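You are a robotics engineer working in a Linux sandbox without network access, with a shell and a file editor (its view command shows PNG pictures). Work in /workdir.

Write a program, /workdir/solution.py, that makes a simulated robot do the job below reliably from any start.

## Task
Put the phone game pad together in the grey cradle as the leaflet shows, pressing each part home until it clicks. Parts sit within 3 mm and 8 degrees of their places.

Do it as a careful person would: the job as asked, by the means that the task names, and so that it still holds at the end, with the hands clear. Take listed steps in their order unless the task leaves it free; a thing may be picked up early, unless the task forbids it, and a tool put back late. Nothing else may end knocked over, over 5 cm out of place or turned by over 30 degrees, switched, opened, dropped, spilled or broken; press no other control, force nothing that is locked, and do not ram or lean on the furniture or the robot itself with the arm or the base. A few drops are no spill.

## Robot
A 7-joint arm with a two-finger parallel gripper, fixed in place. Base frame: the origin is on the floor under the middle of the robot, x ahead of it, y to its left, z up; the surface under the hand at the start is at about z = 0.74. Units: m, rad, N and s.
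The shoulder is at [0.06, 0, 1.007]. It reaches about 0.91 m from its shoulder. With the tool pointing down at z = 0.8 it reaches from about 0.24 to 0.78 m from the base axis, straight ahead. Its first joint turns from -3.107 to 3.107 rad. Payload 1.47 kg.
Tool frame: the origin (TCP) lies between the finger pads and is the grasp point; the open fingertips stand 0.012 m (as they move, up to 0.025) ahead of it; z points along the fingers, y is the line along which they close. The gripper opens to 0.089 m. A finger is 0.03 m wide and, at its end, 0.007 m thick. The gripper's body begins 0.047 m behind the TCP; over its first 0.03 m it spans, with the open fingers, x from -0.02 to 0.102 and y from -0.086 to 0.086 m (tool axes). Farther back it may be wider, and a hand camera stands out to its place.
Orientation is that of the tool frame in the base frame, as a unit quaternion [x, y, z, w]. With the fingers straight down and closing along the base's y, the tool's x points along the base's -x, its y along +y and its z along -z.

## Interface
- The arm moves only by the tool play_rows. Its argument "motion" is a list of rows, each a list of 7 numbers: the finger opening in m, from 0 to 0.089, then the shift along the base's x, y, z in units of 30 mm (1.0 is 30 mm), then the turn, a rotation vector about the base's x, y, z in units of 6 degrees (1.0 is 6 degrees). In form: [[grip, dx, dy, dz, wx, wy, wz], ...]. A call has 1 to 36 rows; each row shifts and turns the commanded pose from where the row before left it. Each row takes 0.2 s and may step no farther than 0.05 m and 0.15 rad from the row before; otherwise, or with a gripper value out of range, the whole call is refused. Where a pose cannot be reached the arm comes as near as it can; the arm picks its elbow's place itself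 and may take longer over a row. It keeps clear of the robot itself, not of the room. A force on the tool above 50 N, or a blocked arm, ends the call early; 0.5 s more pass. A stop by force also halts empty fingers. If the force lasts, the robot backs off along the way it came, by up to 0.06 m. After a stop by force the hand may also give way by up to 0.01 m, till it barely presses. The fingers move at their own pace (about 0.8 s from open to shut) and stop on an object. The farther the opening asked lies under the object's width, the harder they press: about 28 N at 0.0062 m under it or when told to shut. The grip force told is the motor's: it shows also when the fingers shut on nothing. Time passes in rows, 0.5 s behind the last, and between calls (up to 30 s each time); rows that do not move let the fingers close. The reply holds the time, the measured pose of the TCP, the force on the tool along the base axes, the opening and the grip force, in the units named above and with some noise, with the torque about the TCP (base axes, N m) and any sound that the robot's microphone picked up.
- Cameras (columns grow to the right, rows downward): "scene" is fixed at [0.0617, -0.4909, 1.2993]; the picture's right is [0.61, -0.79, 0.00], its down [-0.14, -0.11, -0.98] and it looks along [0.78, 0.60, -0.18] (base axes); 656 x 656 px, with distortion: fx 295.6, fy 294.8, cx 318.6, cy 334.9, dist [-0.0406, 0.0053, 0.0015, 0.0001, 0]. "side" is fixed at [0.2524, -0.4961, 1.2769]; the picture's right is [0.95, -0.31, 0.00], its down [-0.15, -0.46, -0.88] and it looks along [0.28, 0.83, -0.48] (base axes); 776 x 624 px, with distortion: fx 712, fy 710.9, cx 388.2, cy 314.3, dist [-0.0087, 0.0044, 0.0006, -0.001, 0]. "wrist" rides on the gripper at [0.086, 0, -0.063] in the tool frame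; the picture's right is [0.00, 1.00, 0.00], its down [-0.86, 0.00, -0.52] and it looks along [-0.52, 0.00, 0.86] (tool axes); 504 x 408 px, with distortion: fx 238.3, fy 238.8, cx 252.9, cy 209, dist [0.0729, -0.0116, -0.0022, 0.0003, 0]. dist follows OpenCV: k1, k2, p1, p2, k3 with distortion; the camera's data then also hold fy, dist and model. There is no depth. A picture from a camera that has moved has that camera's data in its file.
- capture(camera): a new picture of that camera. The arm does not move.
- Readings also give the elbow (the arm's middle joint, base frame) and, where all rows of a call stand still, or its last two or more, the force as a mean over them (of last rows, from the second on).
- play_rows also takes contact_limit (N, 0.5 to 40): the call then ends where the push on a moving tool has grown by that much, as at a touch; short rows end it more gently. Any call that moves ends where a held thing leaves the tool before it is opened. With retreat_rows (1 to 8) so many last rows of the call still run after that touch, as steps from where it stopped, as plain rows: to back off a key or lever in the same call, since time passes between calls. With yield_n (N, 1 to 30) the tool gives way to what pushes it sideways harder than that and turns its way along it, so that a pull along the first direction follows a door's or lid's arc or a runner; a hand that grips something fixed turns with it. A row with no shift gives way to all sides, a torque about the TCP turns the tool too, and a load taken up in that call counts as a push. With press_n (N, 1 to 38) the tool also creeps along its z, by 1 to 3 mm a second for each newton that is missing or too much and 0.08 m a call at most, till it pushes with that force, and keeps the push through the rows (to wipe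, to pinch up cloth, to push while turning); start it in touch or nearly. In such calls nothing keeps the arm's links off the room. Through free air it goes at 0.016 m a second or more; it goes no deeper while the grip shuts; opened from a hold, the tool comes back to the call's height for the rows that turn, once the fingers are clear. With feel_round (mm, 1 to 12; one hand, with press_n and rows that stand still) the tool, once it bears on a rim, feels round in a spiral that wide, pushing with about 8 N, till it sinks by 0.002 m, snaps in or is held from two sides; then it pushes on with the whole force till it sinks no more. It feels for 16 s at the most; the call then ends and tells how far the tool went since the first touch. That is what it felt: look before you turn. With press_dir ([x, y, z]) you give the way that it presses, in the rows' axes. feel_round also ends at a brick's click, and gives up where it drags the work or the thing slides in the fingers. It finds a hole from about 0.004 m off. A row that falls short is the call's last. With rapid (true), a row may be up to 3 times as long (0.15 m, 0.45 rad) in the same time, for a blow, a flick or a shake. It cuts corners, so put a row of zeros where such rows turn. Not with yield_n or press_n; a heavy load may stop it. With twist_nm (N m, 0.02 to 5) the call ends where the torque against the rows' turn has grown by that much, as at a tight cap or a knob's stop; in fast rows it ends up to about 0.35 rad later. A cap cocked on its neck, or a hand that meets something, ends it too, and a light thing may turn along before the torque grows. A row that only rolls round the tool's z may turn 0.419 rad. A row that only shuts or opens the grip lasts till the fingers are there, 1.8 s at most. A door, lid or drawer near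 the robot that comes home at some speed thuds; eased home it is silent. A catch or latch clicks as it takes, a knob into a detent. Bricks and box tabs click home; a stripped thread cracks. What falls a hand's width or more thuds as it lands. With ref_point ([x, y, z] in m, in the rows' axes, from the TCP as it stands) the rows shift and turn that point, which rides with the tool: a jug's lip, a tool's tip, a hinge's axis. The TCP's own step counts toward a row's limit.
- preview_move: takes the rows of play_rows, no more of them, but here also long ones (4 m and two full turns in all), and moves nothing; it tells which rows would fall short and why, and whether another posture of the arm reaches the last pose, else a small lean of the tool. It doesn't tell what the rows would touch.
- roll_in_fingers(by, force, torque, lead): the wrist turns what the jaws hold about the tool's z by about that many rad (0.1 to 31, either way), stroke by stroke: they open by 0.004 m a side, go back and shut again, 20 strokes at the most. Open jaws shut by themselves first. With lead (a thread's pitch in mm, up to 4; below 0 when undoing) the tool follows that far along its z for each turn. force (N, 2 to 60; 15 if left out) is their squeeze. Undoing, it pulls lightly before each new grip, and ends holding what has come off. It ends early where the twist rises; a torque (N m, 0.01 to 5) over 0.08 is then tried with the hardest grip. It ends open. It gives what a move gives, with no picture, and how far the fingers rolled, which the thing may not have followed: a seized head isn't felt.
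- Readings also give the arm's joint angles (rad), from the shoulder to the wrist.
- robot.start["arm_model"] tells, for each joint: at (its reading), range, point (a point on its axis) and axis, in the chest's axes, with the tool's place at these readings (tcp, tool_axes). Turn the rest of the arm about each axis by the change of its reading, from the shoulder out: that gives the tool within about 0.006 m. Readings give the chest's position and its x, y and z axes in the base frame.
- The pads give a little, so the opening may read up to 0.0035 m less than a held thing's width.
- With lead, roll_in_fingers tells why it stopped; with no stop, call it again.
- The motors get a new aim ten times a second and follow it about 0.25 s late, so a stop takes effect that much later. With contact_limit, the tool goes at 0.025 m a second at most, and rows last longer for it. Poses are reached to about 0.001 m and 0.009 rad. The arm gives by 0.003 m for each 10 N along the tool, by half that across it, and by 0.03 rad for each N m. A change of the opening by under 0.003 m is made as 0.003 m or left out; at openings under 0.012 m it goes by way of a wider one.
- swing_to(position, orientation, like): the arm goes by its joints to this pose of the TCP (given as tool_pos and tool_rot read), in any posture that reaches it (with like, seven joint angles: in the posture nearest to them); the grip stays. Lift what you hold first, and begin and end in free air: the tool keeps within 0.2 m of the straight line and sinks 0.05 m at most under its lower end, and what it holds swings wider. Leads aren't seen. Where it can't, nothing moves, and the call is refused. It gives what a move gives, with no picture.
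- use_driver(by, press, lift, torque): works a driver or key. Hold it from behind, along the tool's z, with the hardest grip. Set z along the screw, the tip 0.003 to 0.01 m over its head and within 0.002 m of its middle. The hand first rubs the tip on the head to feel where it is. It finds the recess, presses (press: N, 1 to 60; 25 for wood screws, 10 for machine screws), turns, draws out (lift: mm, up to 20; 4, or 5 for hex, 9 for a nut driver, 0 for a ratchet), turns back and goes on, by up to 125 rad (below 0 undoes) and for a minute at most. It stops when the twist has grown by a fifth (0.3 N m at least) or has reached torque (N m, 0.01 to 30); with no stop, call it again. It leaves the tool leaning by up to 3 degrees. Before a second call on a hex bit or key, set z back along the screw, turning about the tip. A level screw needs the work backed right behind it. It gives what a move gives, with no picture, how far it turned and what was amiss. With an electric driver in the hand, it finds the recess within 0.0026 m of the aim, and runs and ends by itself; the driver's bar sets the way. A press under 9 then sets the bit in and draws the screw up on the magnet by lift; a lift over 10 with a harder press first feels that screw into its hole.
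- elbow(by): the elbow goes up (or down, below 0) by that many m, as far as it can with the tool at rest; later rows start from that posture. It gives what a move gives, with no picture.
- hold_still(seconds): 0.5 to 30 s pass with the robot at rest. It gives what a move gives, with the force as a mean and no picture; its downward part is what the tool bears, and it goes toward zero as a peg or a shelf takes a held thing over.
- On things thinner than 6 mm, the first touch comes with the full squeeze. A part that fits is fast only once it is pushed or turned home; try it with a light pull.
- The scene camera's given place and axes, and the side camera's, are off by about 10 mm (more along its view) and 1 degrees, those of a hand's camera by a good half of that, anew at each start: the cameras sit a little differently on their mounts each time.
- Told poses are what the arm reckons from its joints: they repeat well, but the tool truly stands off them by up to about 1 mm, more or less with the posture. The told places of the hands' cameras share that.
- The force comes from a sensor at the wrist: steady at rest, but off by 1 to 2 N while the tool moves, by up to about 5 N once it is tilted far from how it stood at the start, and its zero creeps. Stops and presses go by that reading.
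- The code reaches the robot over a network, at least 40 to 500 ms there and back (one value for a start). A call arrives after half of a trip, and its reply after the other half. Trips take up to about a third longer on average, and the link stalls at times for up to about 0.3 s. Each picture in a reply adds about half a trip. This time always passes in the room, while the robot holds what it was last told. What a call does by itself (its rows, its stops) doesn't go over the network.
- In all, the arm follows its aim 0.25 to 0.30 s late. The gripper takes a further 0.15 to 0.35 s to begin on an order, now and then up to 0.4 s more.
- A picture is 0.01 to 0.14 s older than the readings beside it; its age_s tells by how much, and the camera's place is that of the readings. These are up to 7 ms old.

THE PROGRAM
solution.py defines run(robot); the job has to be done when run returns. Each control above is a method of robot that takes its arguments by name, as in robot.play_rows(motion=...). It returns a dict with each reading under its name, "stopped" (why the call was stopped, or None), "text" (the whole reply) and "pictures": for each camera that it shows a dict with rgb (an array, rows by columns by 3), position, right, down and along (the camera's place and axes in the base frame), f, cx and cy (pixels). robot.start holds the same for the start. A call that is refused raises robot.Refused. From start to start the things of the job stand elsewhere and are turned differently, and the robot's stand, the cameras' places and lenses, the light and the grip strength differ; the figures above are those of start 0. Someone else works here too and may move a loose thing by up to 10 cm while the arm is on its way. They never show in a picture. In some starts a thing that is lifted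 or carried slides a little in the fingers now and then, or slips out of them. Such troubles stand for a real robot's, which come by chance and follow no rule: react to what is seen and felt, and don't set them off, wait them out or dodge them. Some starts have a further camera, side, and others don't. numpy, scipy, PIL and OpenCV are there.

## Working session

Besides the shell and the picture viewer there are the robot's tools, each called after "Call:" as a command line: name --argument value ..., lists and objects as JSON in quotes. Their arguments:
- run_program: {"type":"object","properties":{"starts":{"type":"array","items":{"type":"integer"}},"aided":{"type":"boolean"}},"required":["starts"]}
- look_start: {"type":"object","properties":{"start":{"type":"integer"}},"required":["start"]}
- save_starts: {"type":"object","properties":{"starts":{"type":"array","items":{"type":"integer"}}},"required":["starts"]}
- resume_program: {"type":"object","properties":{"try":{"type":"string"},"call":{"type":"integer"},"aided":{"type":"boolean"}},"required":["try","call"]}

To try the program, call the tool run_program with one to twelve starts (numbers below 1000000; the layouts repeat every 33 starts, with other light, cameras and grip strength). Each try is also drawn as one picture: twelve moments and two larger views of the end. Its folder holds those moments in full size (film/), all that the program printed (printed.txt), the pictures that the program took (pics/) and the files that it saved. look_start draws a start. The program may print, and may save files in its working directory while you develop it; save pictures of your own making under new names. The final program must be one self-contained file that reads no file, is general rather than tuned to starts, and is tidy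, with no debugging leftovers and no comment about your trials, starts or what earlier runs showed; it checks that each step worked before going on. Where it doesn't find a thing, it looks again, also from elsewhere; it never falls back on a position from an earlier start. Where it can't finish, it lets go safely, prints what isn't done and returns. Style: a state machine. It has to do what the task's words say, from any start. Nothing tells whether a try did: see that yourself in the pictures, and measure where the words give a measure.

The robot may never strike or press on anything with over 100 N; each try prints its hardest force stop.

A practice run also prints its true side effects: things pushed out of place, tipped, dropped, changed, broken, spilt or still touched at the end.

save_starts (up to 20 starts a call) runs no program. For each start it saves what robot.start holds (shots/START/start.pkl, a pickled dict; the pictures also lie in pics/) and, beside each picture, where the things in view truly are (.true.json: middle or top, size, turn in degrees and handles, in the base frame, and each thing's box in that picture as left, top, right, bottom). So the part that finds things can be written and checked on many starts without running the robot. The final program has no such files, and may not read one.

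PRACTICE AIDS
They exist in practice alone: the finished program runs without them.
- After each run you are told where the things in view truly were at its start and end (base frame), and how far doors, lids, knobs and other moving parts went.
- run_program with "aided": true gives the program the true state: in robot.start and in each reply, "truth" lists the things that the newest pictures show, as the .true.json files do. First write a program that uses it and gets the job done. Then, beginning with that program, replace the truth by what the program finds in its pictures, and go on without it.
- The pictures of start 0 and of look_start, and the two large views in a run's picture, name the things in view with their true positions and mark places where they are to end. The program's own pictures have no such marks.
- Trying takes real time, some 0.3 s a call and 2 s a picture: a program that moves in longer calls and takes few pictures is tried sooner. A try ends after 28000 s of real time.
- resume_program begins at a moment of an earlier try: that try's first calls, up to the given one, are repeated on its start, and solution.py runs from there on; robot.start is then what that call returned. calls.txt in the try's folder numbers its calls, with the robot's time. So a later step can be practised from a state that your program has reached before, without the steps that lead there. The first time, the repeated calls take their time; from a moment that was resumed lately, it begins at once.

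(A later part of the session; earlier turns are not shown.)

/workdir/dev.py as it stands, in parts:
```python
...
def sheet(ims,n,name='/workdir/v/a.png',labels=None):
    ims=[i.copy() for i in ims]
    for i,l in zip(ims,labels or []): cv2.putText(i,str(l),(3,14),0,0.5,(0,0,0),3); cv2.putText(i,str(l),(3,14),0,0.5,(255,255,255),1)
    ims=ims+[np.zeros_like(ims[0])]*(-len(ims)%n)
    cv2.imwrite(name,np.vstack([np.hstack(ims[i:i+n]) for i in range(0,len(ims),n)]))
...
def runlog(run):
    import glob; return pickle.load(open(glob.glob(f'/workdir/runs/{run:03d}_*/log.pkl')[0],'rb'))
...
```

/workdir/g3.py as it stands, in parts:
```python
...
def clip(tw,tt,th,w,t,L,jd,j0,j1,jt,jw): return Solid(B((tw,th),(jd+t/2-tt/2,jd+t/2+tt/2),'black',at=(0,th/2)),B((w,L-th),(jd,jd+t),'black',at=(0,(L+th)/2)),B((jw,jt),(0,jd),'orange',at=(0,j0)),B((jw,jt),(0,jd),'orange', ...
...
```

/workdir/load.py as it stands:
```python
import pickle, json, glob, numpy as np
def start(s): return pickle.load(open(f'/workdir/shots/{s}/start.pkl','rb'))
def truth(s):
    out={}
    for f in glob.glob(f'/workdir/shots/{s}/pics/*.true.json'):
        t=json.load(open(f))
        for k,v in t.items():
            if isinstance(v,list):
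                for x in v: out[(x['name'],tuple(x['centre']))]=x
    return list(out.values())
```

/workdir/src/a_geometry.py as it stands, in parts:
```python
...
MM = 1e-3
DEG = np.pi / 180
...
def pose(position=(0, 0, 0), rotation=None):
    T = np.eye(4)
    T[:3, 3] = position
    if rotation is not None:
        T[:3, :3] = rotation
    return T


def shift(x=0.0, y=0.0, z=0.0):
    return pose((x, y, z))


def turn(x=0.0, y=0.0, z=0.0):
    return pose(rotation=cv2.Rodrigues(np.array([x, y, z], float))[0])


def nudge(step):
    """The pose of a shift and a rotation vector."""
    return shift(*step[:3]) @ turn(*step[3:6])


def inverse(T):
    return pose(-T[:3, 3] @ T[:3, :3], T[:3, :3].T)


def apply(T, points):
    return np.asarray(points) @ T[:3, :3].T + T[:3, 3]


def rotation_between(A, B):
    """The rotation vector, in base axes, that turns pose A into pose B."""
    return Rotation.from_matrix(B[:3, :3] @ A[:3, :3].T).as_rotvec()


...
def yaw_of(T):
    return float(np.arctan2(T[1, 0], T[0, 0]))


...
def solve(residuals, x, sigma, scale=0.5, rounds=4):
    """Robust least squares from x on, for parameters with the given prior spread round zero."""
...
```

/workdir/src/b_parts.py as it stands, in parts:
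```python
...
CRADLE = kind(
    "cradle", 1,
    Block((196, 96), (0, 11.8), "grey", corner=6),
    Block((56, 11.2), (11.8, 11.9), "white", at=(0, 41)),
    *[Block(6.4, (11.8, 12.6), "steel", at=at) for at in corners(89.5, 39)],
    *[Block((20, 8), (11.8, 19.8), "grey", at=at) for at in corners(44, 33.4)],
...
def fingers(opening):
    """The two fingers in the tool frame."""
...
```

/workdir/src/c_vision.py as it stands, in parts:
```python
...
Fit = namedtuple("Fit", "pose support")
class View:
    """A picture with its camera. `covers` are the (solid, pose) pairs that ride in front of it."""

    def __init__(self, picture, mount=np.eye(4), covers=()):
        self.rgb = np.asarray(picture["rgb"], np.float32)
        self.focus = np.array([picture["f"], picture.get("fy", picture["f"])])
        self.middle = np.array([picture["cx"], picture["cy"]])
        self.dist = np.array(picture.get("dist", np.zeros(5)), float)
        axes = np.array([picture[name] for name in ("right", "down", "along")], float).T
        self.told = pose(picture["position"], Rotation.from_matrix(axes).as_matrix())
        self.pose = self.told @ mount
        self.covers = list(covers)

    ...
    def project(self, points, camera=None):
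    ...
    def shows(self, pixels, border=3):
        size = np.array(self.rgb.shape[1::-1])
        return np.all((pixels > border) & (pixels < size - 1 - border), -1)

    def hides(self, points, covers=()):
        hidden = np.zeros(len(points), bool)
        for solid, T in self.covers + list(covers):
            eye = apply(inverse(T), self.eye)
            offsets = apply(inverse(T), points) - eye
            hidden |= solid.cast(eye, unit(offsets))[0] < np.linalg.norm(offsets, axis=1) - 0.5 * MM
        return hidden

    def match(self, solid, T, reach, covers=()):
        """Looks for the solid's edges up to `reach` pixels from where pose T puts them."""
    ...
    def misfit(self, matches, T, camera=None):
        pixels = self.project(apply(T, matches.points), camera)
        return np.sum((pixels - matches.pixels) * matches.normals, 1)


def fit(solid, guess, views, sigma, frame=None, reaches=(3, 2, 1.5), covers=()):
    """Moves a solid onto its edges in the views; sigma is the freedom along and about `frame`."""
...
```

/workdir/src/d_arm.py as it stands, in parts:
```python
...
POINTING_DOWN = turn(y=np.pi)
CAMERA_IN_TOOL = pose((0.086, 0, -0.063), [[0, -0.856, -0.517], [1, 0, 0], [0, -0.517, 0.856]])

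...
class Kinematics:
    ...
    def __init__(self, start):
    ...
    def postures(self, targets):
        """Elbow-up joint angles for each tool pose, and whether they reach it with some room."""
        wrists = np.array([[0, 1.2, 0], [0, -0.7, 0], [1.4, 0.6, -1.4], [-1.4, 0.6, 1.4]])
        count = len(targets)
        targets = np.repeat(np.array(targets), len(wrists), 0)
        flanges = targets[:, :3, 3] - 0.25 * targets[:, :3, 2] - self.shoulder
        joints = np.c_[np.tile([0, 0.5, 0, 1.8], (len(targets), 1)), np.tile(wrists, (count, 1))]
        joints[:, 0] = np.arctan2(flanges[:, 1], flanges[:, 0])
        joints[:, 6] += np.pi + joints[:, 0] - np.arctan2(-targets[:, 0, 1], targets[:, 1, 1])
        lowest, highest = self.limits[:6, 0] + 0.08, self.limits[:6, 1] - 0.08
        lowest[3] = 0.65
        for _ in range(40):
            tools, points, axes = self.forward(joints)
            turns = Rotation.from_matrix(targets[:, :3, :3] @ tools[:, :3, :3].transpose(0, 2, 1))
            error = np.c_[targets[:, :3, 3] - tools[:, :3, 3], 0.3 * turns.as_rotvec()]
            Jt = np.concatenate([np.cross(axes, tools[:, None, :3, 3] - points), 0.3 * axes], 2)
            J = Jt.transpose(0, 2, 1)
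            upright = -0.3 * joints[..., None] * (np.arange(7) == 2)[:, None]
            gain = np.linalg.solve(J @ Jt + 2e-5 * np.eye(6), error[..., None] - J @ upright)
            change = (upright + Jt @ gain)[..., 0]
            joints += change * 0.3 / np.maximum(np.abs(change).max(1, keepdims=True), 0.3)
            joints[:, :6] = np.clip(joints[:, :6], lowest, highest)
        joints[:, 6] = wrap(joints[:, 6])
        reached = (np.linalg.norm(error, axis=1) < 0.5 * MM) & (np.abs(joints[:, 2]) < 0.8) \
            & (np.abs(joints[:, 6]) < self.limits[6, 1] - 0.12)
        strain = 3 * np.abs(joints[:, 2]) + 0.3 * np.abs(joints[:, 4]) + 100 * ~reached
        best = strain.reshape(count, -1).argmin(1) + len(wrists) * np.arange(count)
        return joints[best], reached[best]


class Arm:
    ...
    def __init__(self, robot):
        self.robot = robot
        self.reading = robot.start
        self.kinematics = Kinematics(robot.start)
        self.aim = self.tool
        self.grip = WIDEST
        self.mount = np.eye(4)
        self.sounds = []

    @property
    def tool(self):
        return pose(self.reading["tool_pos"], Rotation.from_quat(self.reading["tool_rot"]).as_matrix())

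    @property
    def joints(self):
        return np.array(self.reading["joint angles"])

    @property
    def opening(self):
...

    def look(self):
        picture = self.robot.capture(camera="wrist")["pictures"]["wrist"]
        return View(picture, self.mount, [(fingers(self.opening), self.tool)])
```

```bash
cd /workdir && head -c 3500 $(ls -d runs/* | tail -1)/printed.txt | cut -c1-170
```

```text
8 red button
   shut [0.2 0.7 6.2] F [ 0.1 -0.1  0.2] w 0.0  
   held [0. 0. 0.] y -0.36 0.0 0.0
   cradle [ 0.04 -0.07 -0.01] 0.01 0.88
   off 2.5 [-0.2  2.6 -5.8] F [-0.1  0.   0.3] w 0.0  
   off 0 [ 0.   0.  -5.8] F [ 0.1 -0.1  0.2] w 0.0  
   press 5 [ 0.2  1.2 -6.8] F [-0.2 -1.9  5.8] w 0.0  
   press 10 [ 0.3  1.1 -6.8] F [ 0.2 -0.8  7.5] w 0.0  
   press 16 [ 0.3  1.1 -6.8] F [-0.1  0.5 13.7] w 0.0  
   press 24 [ 0.4  1.1 -6.9] F [-0.3  0.9 19.5] w 0.0  
   press 32 [ 0.5  1.3 -7. ] F [-1.4  1.2 26.1] w 0.0  
   open [ 0.5  2.1 -6.1] F [0.  0.7 3.8] w 0.0127  
   tips [ 0.2  0.6 -5.4] F [ 0.1 -0.3  1.1] w 0.0 stopped in row 11 
   press 10 [ 0.2  1.7 -5.6] F [ 0.3 -1.5  9.4] w 0.0  
   press 16 [ 0.2  1.6 -5.7] F [-0.9 -2.9 17.8] w 0.0  
   press 24 [ 0.1  1.7 -5.8] F [ 1.2 -4.8 30.5] w 0.0  
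   press 32 [ 0.2  1.6 -5.8] F [-0.9  1.  28.5] w 0.0  
9 steering key
   shut [ 0.2  0.2 -0.3] F [0.  0.1 0.3] w 0.0239  
   held [-0.22 -0.19  0.  ] y -0.43 0.18 0.76
   cradle [ 0.04 -0.1  -0.  ] -0.02 0.7
   off 2.5 [-0.1  2.5  6. ] F [ 0.2 -0.1  0.8] w 0.0239 stopped in row 6: 
   off 0 [-0.1  0.5  4.2] F [ 0.1 -0.1  0.2] w 0.0239 stopped in row 6: 
   press 5 [0.  0.1 2. ] F [ 0.3 -0.4  2.4] w 0.0239  
   press 10 [0.  0.8 1.7] F [ 0.9 -5.2 15.3] w 0.0239  
   press 16 [0.1 0.3 0.7] F [-0.  -2.7 15.7] w 0.0239  snap
   open [0.1 1.  0.8] F [0.1 0.2 0.3] w 0.0268  
   truth [-53.1   2.8  44. ] 90.0 0 [0.777, 0.79]
10 orange button
   shut [0.2 0.5 0.5] F [ 0.2 -0.1  0.3] w 0.0101  
   held [ 0.31  0.85 -0.  ] y 0.97 -0.0 0.56
   cradle [ 0.24 -0.09 -0.  ] -0.06 0.82
   off 2.5 [0.6 3.2 5.8] F [ 0.1 -0.1  1.4] w 0.0101 stopped in row 6: 
   off 0 [-0.3 -0.5  2.1] F [ 0.3 -0.1  0.8] w 0.0101 stopped in row 7: 
   press 5 [0.  0.2 1.9] F [ 0.5 -1.2  5.3] w 0.0101  
   press 10 [ 0.  -0.4  0.9] F [ 0.4 -1.2  8.2] w 0.0101  snap
   open [ 0.  -0.5  1. ] F [ 0.4 -0.   0.4] w 0.0123  
   truth [45.9 14.6 43. ] -90.0 0 [0.777, 0.789]
11 teal button
   shut [ 0.3 -0.   0.1] F [ 0.4 -0.   0.4] w 0.0101  
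   held [-0.22  0.52 -0.  ] y 0.23 0.0 0.41
   cradle [ 0.44  0.18 -0.  ] -0.11 0.83
   off 2.5 [0.2 2.7 4.9] F [ 0.2 -0.8  0.8] w 0.0101 stopped in row 6: 
   off 0 [-0.2  0.1  2.5] F [ 0.2 -0.1  0.9] w 0.0101 stopped in row 8: 
   press 5 [0.  0.8 2. ] F [-0.  -1.4  5.6] w 0.0101  
   press 10 [-0.1  0.5  0.7] F [-1.  -2.8  9.2] w 0.0101  snap
   open [-0.1  0.3  0.9] F [ 0.2 -0.1  0.4] w 0.0123  
   truth [66.9 14.6 43. ] -91.0 0 [0.777, 0.789]
12 white button
   shut [-0.1  0.4  6.1] F [ 0.4 -0.2  0.4] w 0.0  
   held [0. 0. 0.] y 0.38 0.0 0.0
   cradle [ 0.14 -0.37 -0.01] -0.02 0.85
   off 2.5 [-0.1  2.4 -5.6] F [ 0.4 -0.2  0.5] w 0.0  
   off 0 [-0.2  0.1 -6.1] F [ 0.3 -0.1  0.3] w 0.0  
   press 5 [ 0.   0.3 -6.8] F [-0.4 -0.6  5.1] w 0.0  
   press 10 [ 0.   0.3 -6.8] F [ 0.2 -1.6  9.9] w 0.0  
   press 16 [ 0.   0.4 -6.9] F [-0.4 -2.8 16.1] w 0.0  
   press 24 [ 0.1  0.2 -7. ] F [-0.1  0.7 20.6] w 0.0  
   press 32 [ 0.1  0.2 -7.1] F [-0.5 -1.  29.8] w 0.0  
   open [ 0.4  1.6 -6.1] F [0.  0.7 3.2] w 0.0127  
   tips [ 0.  -0.2 -5.2] F [ 0.2 -0.2  0.4] w 0.0  
   press 10 [ 0.   0.9 -6. ] F [-0.7  0.4  7.9] w 0.0  
   press 16 [ 0.1  0.9 -6.1] F [ 0.9  0.2 12.6] w 0.0  
   press 24 [ 0.   0.8 -6.2] F [ 0.3  0.3 20.3] w 0.0  
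   press 32 [ 0.1  0.9 -6.3] F [-0.1 -1.5 30.3] w 0.0  
13 purple button
   shut [ 0.3 -0.2  6. ] F [ 0.1 -0.1  0.5] w 0.0  
   held [0. 0. 0.] y -0.35 0.0 0.0
   cradle [ 0.38 -0.38 -0.  ] 0.04 0.8
   off 2.5 [ 0.
```

```bash
cd /workdir
python - <<'E'
exec(open('/workdir/dev.py').read())
from load import *
L=runlog(9)
print(L[0][1]['position'],L[0][1]['right'],L[0][1]['along'])
for t,p,tool,w,tr in L[:24]:
    v=View(p); C=inverse(tool)@v.told; print(t,(C[:3,3]*1000).round(2),(rotation_between(CAMERA_IN_TOOL,C)*1000).round(1),p['age_s'])
for s in (0,1,2,3,4):
    d=start(s); v=View(d['pictures']['wrist']); tool=pose(d['tool_pos'],Rotation.from_quat(d['tool_rot']).as_matrix());C=inverse(tool)@v.told; print(s,(C[:3,3]*1000).round(2),(rotation_between(CAMERA_IN_TOOL,C)*1000).round(1),v.focus,v.middle,v.rgb.shape)
E
```

```text
[0.7021 0.0158 0.8918] [ 0.9995 -0.0332  0.0003] [-0.0168 -0.5165 -0.8562]
0 pre [ 86.01  -0.42 -63.36] [-0.4 -2.6 -0.8] 0.02
0 above [ 86.06  -0.4  -63.71] [-0.3 -0.5 -0.5] 0.034
0 after [ 86.19  -0.29 -63.68] [-0.4 -1.4  0.2] 0.04
1 pre [ 86.23   0.02 -64.03] [ 0.7 -0.3 -1.3] 0.041
1 above [ 86.42  -0.27 -63.76] [ 1.  -1.2 -1.1] 0.027
1 after [ 86.43  -0.24 -63.43] [ 0.4 -1.2 -0.7] 0.034
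2 pre [ 87.01   0.38 -63.41] [ 0.8 -1.  -0.1] 0.029
2 above [ 86.43   0.66 -63.62] [-0.4  0.8  1.2] 0.03
2 after [ 86.61   0.69 -63.49] [ 1.7  0.6 -0.2] 0.053
3 pre [ 86.21   0.41 -63.81] [-0.6  1.6 -0.1] 0.038
3 above [ 85.99   0.61 -63.98] [ 0.9  0.4 -0.4] 0.049
3 after [ 86.3    0.42 -63.7 ] [ 1.1  0.6 -0.3] 0.048
4 pre [ 85.84  -0.57 -64.44] [-0.7  0.6 -1.2] 0.05
4 above [ 85.94  -0.49 -64.19] [-1.2 -0.4  1.4] 0.05
4 mid [ 85.8   -0.42 -63.6 ] [-1.8 -0.9  1.3] 0.021
4 after [ 86.01  -0.3  -63.62] [-0.2 -0.2  0.3] 0.034
5 pre [ 85.63   0.12 -64.  ] [-0.6  1.1  0.2] 0.034
5 above [ 86.12  -0.32 -63.64] [-0.8 -0.6  0.9] 0.03
5 after [ 86.29  -0.19 -63.68] [-1.  -0.1 -1.3] 0.043
6 pre [ 86.63   0.55 -63.77] [0.8 2.  0.5] 0.027
6 above [ 86.57   0.46 -63.71] [0.1 0.8 0.7] 0.051
6 after [ 86.51   0.37 -63.72] [1.3 1.2 0.9] 0.047
7 pre [ 86.11   0.52 -63.66] [ 0.7 -0.7  0.2] 0.046
7 above [ 86.3    0.28 -63.6 ] [-0.3  0.9 -0.2] 0.039
0 [ 85.8    0.14 -63.9 ] [ 0.1 -0.8  0.7] [238.3 238.8] [252.9 209. ] (408, 504, 3)
1 [ 86.7   -0.23 -64.  ] [ 0.6 -0.2  1.7] [238.3 238.8] [252.9 209. ] (408, 504, 3)
2 [ 85.9  -0.4 -64. ] [-1.   1.3 -0.4] [238.3 238.8] [252.9 209. ] (408, 504, 3)
3 [ 86.87  -0.25 -63.77] [-0.7  1.5  1.7] [238.3 238.8] [252.9 209. ] (408, 504, 3)
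4 [ 86.5    0.47 -63.7 ] [-1.8 -0.8 -0.6] [238.3 238.8] [252.9 209. ] (408, 504, 3)
```

```bash
cd /workdir
python - <<'E'
exec(open('/workdir/dev.py').read())
from load import *
ims=[]
for s in (19,0,16,1,22,21,8,12):
    d=start(s); c=[t for t in truth(s) if t['name']=='pouch cell'][0]
    yaw={1:-180,24:-180,32:-180,21:-135,22:-45}.get(s,-90)*DEG
    P=shift(*c['centre'][:2],0.745)@turn(z=yaw)@shift(-0.287,-0.029)
    gx,gy=np.meshgrid(np.arange(-0.45,0.45,0.002),np.arange(0.3,-0.3,-0.002))
    X=apply(P,np.stack([gx,gy,0*gx],-1))
    for cam in('scene','wrist'):
        v=View(d['pictures'][cam]); uv=v.project(X).astype(np.float32)
        ims.append(cv2.remap(v.rgb[...,::-1].astype(np.uint8),uv,None,cv2.INTER_LINEAR))
sheet(ims,4)
E
```

```text
(no output)
```

View /workdir/v/a.png

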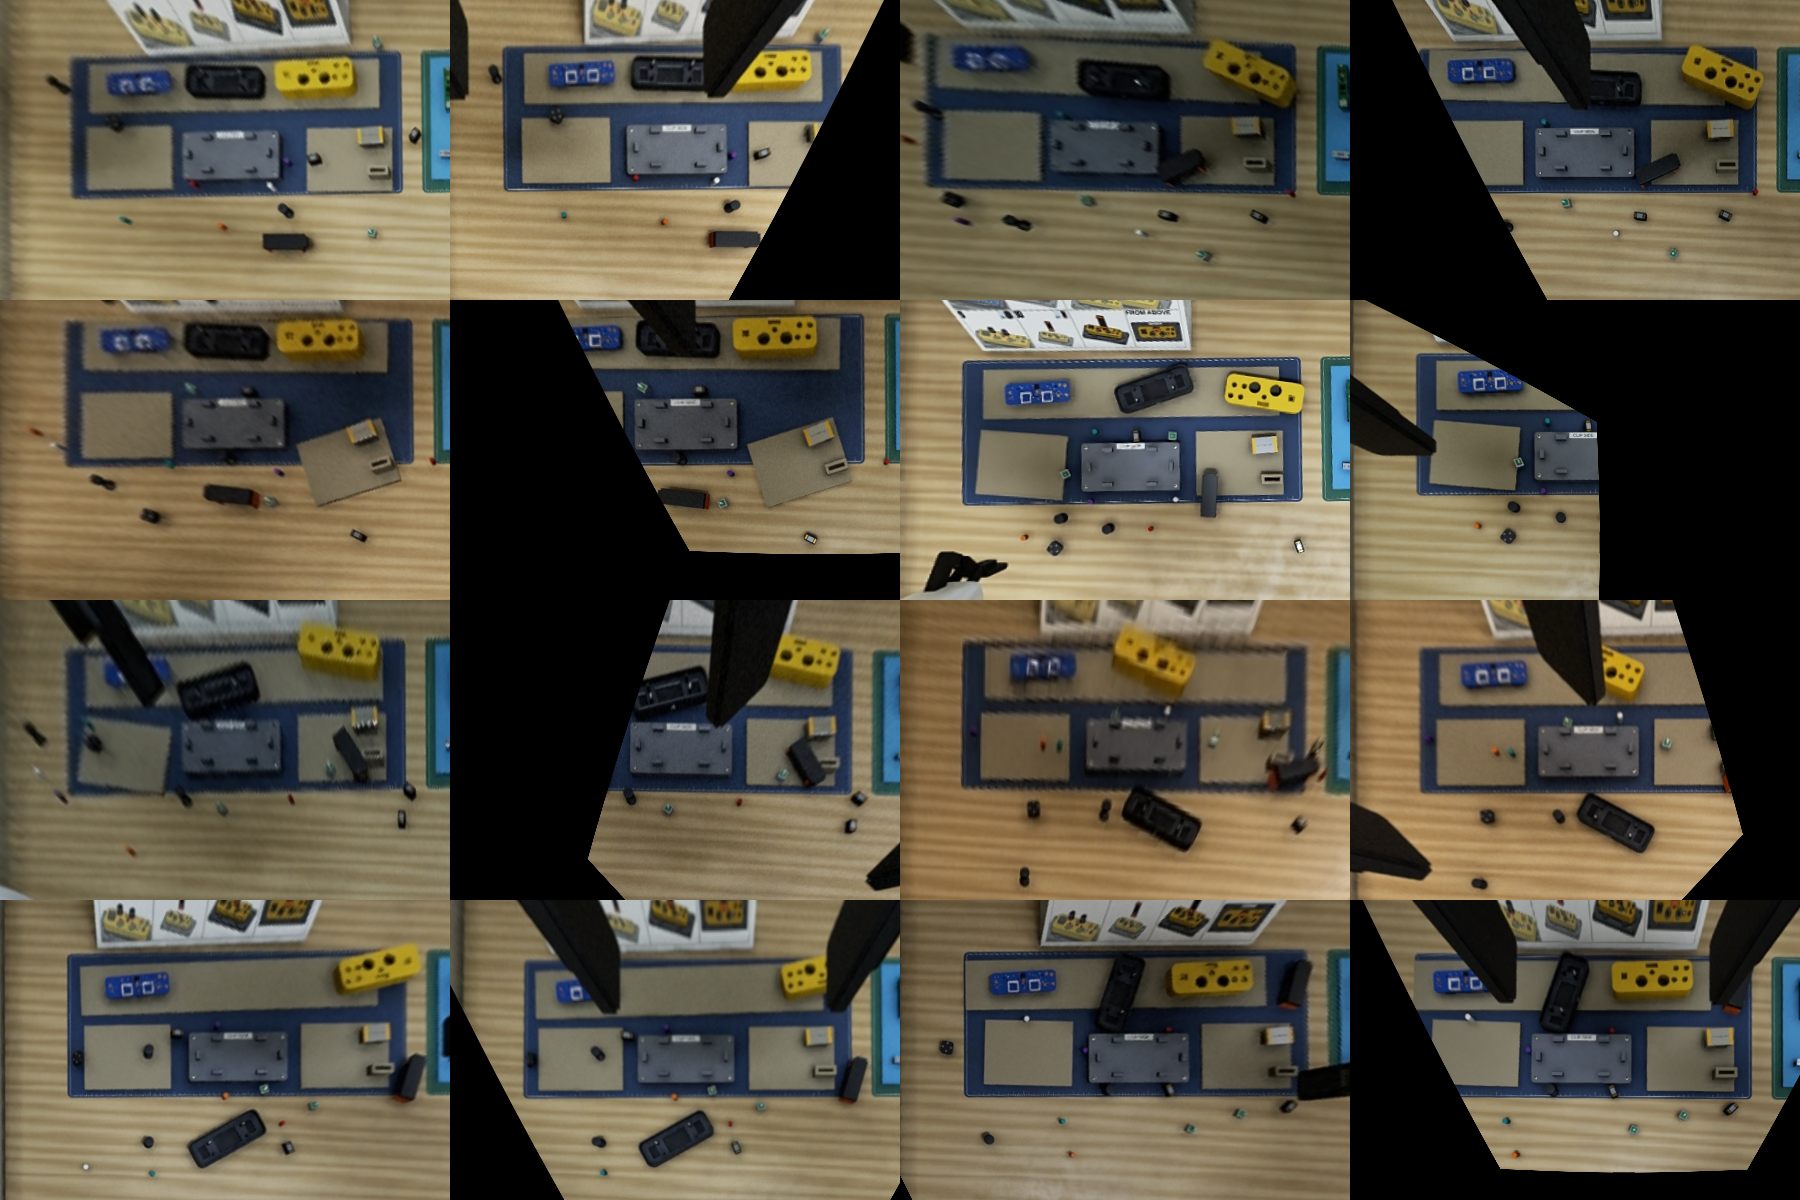

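```bash
cd /workdir && python - <<'E'
s=open('src/c_vision.py').read()
old=s[s.index('    def __init__(self, picture'):s.index('    @property\n    def eye')]
new='''    def __init__(self, picture, covers=()):
        self.rgb = np.asarray(picture["rgb"], np.float32)
        self.focus = np.array([picture["f"], picture.get("fy", picture["f"])])
        self.middle = np.array([picture["cx"], picture["cy"]])
        self.dist = np.array(picture.get("dist", np.zeros(5)), float)
        axes = np.array([picture[name] for name in ("right", "down", "along")], float).T
        self.pose = pose(picture["position"], Rotation.from_matrix(axes).as_matrix())
        self.covers = list(covers)

'''
s=s.replace(old,new)
s=s.replace('''    def hides(self''','''    def sample(self, image, points, outside):
        """The values that an image of this view has at a grid of points."""
        pixels = self.project(points)
        pixels[~self.shows(pixels, 0)] = -9
        return cv2.remap(image, pixels.astype(np.float32), None, cv2.INTER_LINEAR,
                         borderMode=cv2.BORDER_CONSTANT, borderValue=outside)

    def hides(self''')
s+='''

# ---------------------------------------------------------------- the cradle

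BENCH_HEIGHT = 0.74

# How the cradle and what lies round it look: x range, y range, blueness, log brightness
CRADLE_SCENE = [
    ((-0.40, 0.38), (-0.16, 0.22), -0.6, 0.5),
    ((-0.31, 0.35), (-0.07, 0.21), 0.7, -0.5),
    ((-0.28, 0.30), (0.10, 0.19), -0.2, 0.1),
    ((-0.29, -0.125), (-0.055, 0.06), -0.3, 0.3),
    ((0.135, 0.31), (-0.055, 0.06), -0.3, 0.3),
    ((-0.098, 0.098), (-0.048, 0.048), 0.15, 0.0),
    ((-0.028, 0.028), (0.0355, 0.0465), 0.0, 0.9),
]


def grid(xs, ys, z=0.0):
    x, y = np.meshgrid(xs, ys)
    return np.stack([x, y, np.full_like(x, z)], -1)


def correlate_cradle(view, frames, span, window, cell):
    """The best match, within `span` of any of the frames, of a window of the cradle's scene."""
    xs, ys = (np.arange(low, high, cell) for low, high in window)
    template = np.zeros((len(ys), len(xs), 2), np.float32)
    for (x0, x1), (y0, y1), *tones in CRADLE_SCENE:
        template[np.ix_((ys > y0) & (ys < y1), (xs > x0) & (xs < x1))] = tones
    logs = np.log(cv2.GaussianBlur(view.rgb, None, 0.8) + 8)
    tones = np.dstack([logs[..., 2] - logs[..., 0], logs.mean(2)])
    steps = round(span / cell)
    ground = grid(*[axis[0] + cell * np.arange(-steps, len(axis) + steps) for axis in (xs, ys)], 0.011)
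    best = Fit(None, -1.0)
    for frame in frames:
        flat = view.sample(tones, apply(frame, ground), np.median(tones, (0, 1)).tolist())
        flat += (np.indices(flat.shape).sum(0) % 2).astype(np.float32) * 0.02
        _, score, _, place = cv2.minMaxLoc(cv2.matchTemplate(flat, template, cv2.TM_CCOEFF_NORMED))
        if score > best.support:
            best = Fit(frame @ shift(*(np.array(place) - steps) * cell), score)
    return best


def spot_cradle(view):
    """A rough pose of the cradle from a distant view."""
    frames = [shift(0.2, 0, BENCH_HEIGHT) @ turn(z=yaw * DEG) for yaw in range(0, 360, 5)]
    return correlate_cradle(view, frames, 0.8, CRADLE_SCENE[0][:2], 6 * MM)


def fit_cradle(view, guess, span, spread):
    """The pose of the cradle as one close view has it, within a span and a spread of yaw."""
    frames = [guess @ turn(z=yaw) for yaw in np.arange(-spread, spread + 0.01, 1.5 * DEG)]
    near = correlate_cradle(view, frames, span, ((-0.115, 0.115), (-0.062, 0.07)), 1 * MM).pose
    return fit(CRADLE.solid, near, [view], [4 * MM] * 3 + [0.01, 0.01, 0.02], reaches=(5, 4, 3, 2, 1.5))


def calibrate(views, seen):
    """The correction of the hand camera's mount and the pad frame that explain all views.

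    `seen` holds the pose of the cradle that each view gives by itself.
    """
    start = shift(*np.median([T[:2, 3] for T in seen], 0), BENCH_HEIGHT) @ turn(z=yaw_of(seen[0]))
    matches = [view.match(CRADLE.solid, T, 1.5) for view, T in zip(views, seen)]

    def residuals(x):
        pad, mount = start @ nudge(x[:6]), nudge(x[6:12])
        slips = x[12:].reshape(-1, 3)
        return (np.concatenate([view.misfit(m, pad, shift(*slip) @ view.pose @ mount)
                                for view, m, slip in zip(views, matches, slips)]),
                np.concatenate([m.weights for m in matches]))

    sigma = [0.01, 0.01, 1 * MM, 0.002, 0.002, 0.05] + [0.01] * 3 + [0.02] * 3 + [0.03 * MM] * 3 * len(views)
    x = np.zeros(len(sigma))
    for scale in (10, 2, 0.5):
        x = solve(residuals, x, sigma, scale)
    return nudge(x[6:12]), start @ nudge(x[:6]), float(np.median(np.abs(residuals(x)[0])))
'''
open('src/c_vision.py','w').write(s)

s=open('src/d_arm.py').read()
old=s[s.index('    def look(self)'):]
new='''    def look(self):
        """A picture of the hand camera, placed by the tool's reading and the calibrated mount."""
        view = View(self.robot.capture(camera="wrist")["pictures"]["wrist"])
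        view.tool = pose(self.tool[:3, 3], view.pose[:3, :3] @ CAMERA_IN_TOOL[:3, :3].T)
        view.pose = view.tool @ CAMERA_IN_TOOL @ self.mount
        view.covers = [(fingers(self.opening), view.tool)]
        return view
'''
s=s.replace(old,new)
s=s.replace("CAMERA_IN_TOOL = pose((0.086, 0, -0.063), [[0, -0.856, -0.517], [1, 0, 0], [0, -0.517, 0.856]])","CAMERA_IN_TOOL = shift(0.0863, 0, -0.0637) @ turn(y=-0.5433) @ turn(z=np.pi / 2)")
s=s.replace("[1.4, 0.6, -1.4], [-1.4, 0.6, 1.4]])","[1.4, 0.6, -1.4], [-1.4, 0.6, 1.4],\n                           [2.6, 0.6, -2.6], [-2.6, 0.6, 2.6]])")
s=s.replace("& (np.abs(joints[:, 6]) < self.limits[6, 1] - 0.12)","& (np.abs(joints[:, 6]) < self.limits[6, 1] - 0.12) & (points[:, 5, 2] > BENCH_HEIGHT + 0.1)")
open('src/d_arm.py','w').write(s)
E
python - <<'E'
exec(open('/workdir/dev.py').read())
from load import *
import time
print(CAMERA_IN_TOOL)
L=runlog(9); print(np.mean([rotation_between(CAMERA_IN_TOOL,inverse(l[2])@View(l[1]).pose) for l in L],0))
for s in range(33):
    d=start(s); out=[]; t=time.time()
    c=[t for t in truth(s) if t['name']=='pouch cell']
    for cam in('scene','side','wrist'):
        f=spot_cradle(View(d['pictures'][cam])); out.append(f'{cam} {f.pose[:2,3].round(3)} {yaw_of(f.pose)/DEG:5.0f} {f.support:.2f}')
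    print(s,' | '.join(out),round(time.time()-t,1))
E
```

```text
[[ 0.     -0.856  -0.517   0.0863]
 [ 1.      0.      0.      0.    ]
 [ 0.     -0.517   0.856  -0.0637]
 [ 0.      0.      0.      1.    ]]
[ 0.0001 -0.     -0.    ]
0 scene [0.554 0.342]   -90 0.43 | side [0.548 0.324]   -90 0.52 | wrist [0.548 0.324]   -90 0.48 10.0
1 scene [ 0.29 -0.48]   180 0.64 | side [ 0.296 -0.492]   180 0.40 | wrist [ 0.284 -0.492]   180 0.32 10.1
2 scene [0.554 0.126]   -90 0.45 | side [0.53  0.114]   -90 0.44 | wrist [0.548 0.138]   -90 0.42 10.0
3 scene [0.56  0.018]   -90 0.54 | side [0.53  0.018]   -90 0.42 | wrist [0.542 0.024]   -90 0.56 8.4
4 scene [0.584 0.222]   -90 0.53 | side [0.578 0.198]   -90 0.45 | wrist [0.596 0.24 ]   -90 0.38 10.5
5 scene [0.5   0.012]   -90 0.55 | side [0.548 0.024]   -90 0.49 | wrist [0.548 0.03 ]   -90 0.48 10.5
6 scene [0.584 0.288]   -90 0.57 | side [0.584 0.264]   -90 0.47 | wrist [0.584 0.498]   -90 0.36 12.3
7 scene [0.59 0.15]   -90 0.58 | side [0.578 0.156]   -90 0.50 | wrist [0.59 0.18]   -90 0.53 11.5
8 scene [0.542 0.282]   -90 0.58 | side [0.554 0.27 ]   -90 0.44 | wrist [0.536 0.276]   -90 0.54 12.3
9 scene [0.536 0.324]   -90 0.49 | side [0.554 0.312]   -90 0.47 | wrist [0.53  0.324]   -90 0.48 11.8
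10 scene [0.524 0.132]   -90 0.66 | side [0.542 0.114]   -90 0.56 | wrist [0.548 0.138]   -90 0.46 10.1
11 scene [0.542 0.228]   -90 0.60 | side [0.542 0.198]   -90 0.50 | wrist [0.542 0.234]   -90 0.41 13.9
12 scene [0.548 0.18 ]   -90 0.55 | side [0.536 0.18 ]   -90 0.53 | wrist [0.542 0.186]   -90 0.50 12.5
13 scene [0.596 0.15 ]   -90 0.50 | side [0.602 0.174]   -90 0.46 | wrist [0.602 0.186]   -90 0.45 10.0
14 scene [0.566 0.246]   -90 0.55 | side [0.542 0.216]   -90 0.44 | wrist [0.53  0.228]   -90 0.34 10.3
15 scene [0.578 0.198]   -90 0.44 | side [0.554 0.162]   -90 0.52 | wrist [0.548 0.186]   -90 0.48 10.4
16 scene [0.536 0.03 ]   -90 0.50 | side [0.512 0.006]   -90 0.43 | wrist [0.548 0.024]   -90 0.40 9.5
17 scene [0.548 0.216]   -90 0.54 | side [0.536 0.204]   -90 0.47 | wrist [0.542 0.228]   -90 0.50 9.6
18 scene [ 0.584 -0.006]   -90 0.62 | side [ 0.578 -0.06 ]   -90 0.44 | wrist [ 0.584 -0.03 ]   -90 0.38 10.0
19 scene [ 0.53  -0.096]   -90 0.57 | side [ 0.542 -0.126]   -90 0.53 | wrist [ 0.542 -0.06 ]   -90 0.49 10.6
20 scene [0.59  0.114]   -90 0.49 | side [0.548 0.108]   -90 0.51 | wrist [0.536 0.138]   -90 0.45 10.6
21 scene [ 0.662 -0.259]  -135 0.45 | side [ 0.658 -0.272]  -135 0.36 | wrist [ 0.65  -0.263]  -135 0.43 10.3
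22 scene [0.51  0.403]   -45 0.52 | side [0.505 0.399]   -45 0.49 | wrist [0.501 0.412]   -45 0.36 10.5
23 scene [0.566 0.096]   -90 0.55 | side [0.542 0.12 ]   -90 0.40 | wrist [0.542 0.126]   -90 0.40 10.9
24 scene [ 0.23  -0.504]   180 0.58 | side [ 0.23  -0.504]   180 0.45 | wrist [ 0.218 -0.51 ]   180 0.48 10.3
25 scene [0.56  0.204]   -90 0.57 | side [0.554 0.204]   -90 0.46 | wrist [0.548 0.234]   -90 0.37 11.2
26 scene [0.53 0.3 ]   -90 0.56 | side [0.536 0.27 ]   -90 0.42 | wrist [0.542 0.048]   -90 0.35 13.4
27 scene [0.536 0.288]   -90 0.46 | side [0.5  0.24]   -90 0.37 | wrist [0.537 0.282]   -85 0.35 11.8
28 scene [0.596 0.144]   -90 0.63 | side [0.584 0.192]   -90 0.47 | wrist [0.602 0.192]   -90 0.44 14.5
29 scene [0.542 0.024]   -90 0.55 | side [0.542 0.03 ]   -90 0.49 | wrist [0.548 0.03 ]   -90 0.54 12.9
30 scene [0.548 0.12 ]   -90 0.48 | side [0.53  0.096]   -90 0.51 | wrist [0.548 0.132]   -90 0.42 12.5
31 scene [0.56  0.108]   -90 0.57 | side [0.542 0.132]   -90 0.49 | wrist [0.548 0.144]   -90 0.35 10.6
32 scene [ 0.278 -0.51 ]   180 0.67 | side [ 0.278 -0.498]   180 0.55 | wrist [ 0.272 -0.504]   180 0.60 11.3
```

```bash
cd /workdir && python - <<'E'
exec(open('/workdir/dev.py').read())
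from load import *
acc=[];ims=[]
for s in range(0,33,2):
    v=View(start(s)['pictures']['scene']); f=spot_cradle(v)
    xs=np.arange(-0.5,0.45,0.002); ys=np.arange(0.3,-0.3,-0.002)
    logs=np.log(v.rgb+8); tones=np.dstack([logs[...,2]-logs[...,0],logs.mean(2)])
    fl=v.sample(tones,apply(f.pose,grid(xs,ys,0.011)),[0,0]); fl=fl-np.median(fl[140:160,230:270],(0,1)); acc.append(fl)
m=np.median(acc,0)
for n,(x,y) in dict(wood=(0,-0.12),woodl=(-0.36,0),mat=(-0.15,0.08),mat2=(0.115,0),cardb=(0.28,0.12),cardl=(-0.2,0),cardr=(0.19,0),label=(0,0.041),board=(-0.19,0.15),shell=(0,0.15),cover=(0.2,0.16)).items():
    print(n,m[int((0.3-y)/0.002),int((x+0.5)/0.002)])
cv2.imwrite('v/a.png',np.hstack([np.clip(128+100*m[...,0],0,255),np.clip(128+100*m[...,1],0,255)]))
E
```

```text
wood [-0.6099  0.0225]
woodl [-0.601   0.2354]
mat [ 0.4716 -0.5588]
mat2 [ 0.4761 -0.6988]
cardb [-0.4002  0.0201]
cardl [-0.4125  0.185 ]
cardr [-0.3886  0.261 ]
label [-0.1003  0.5299]
board [ 0.1464 -0.2115]
shell [-0.0316 -1.0322]
cover [-1.3932 -0.0582][ WARN:0@59.987] global loadsave.cpp:1063 imwrite_ Unsupported depth image for selected encoder is fallbacked to CV_8U.
```

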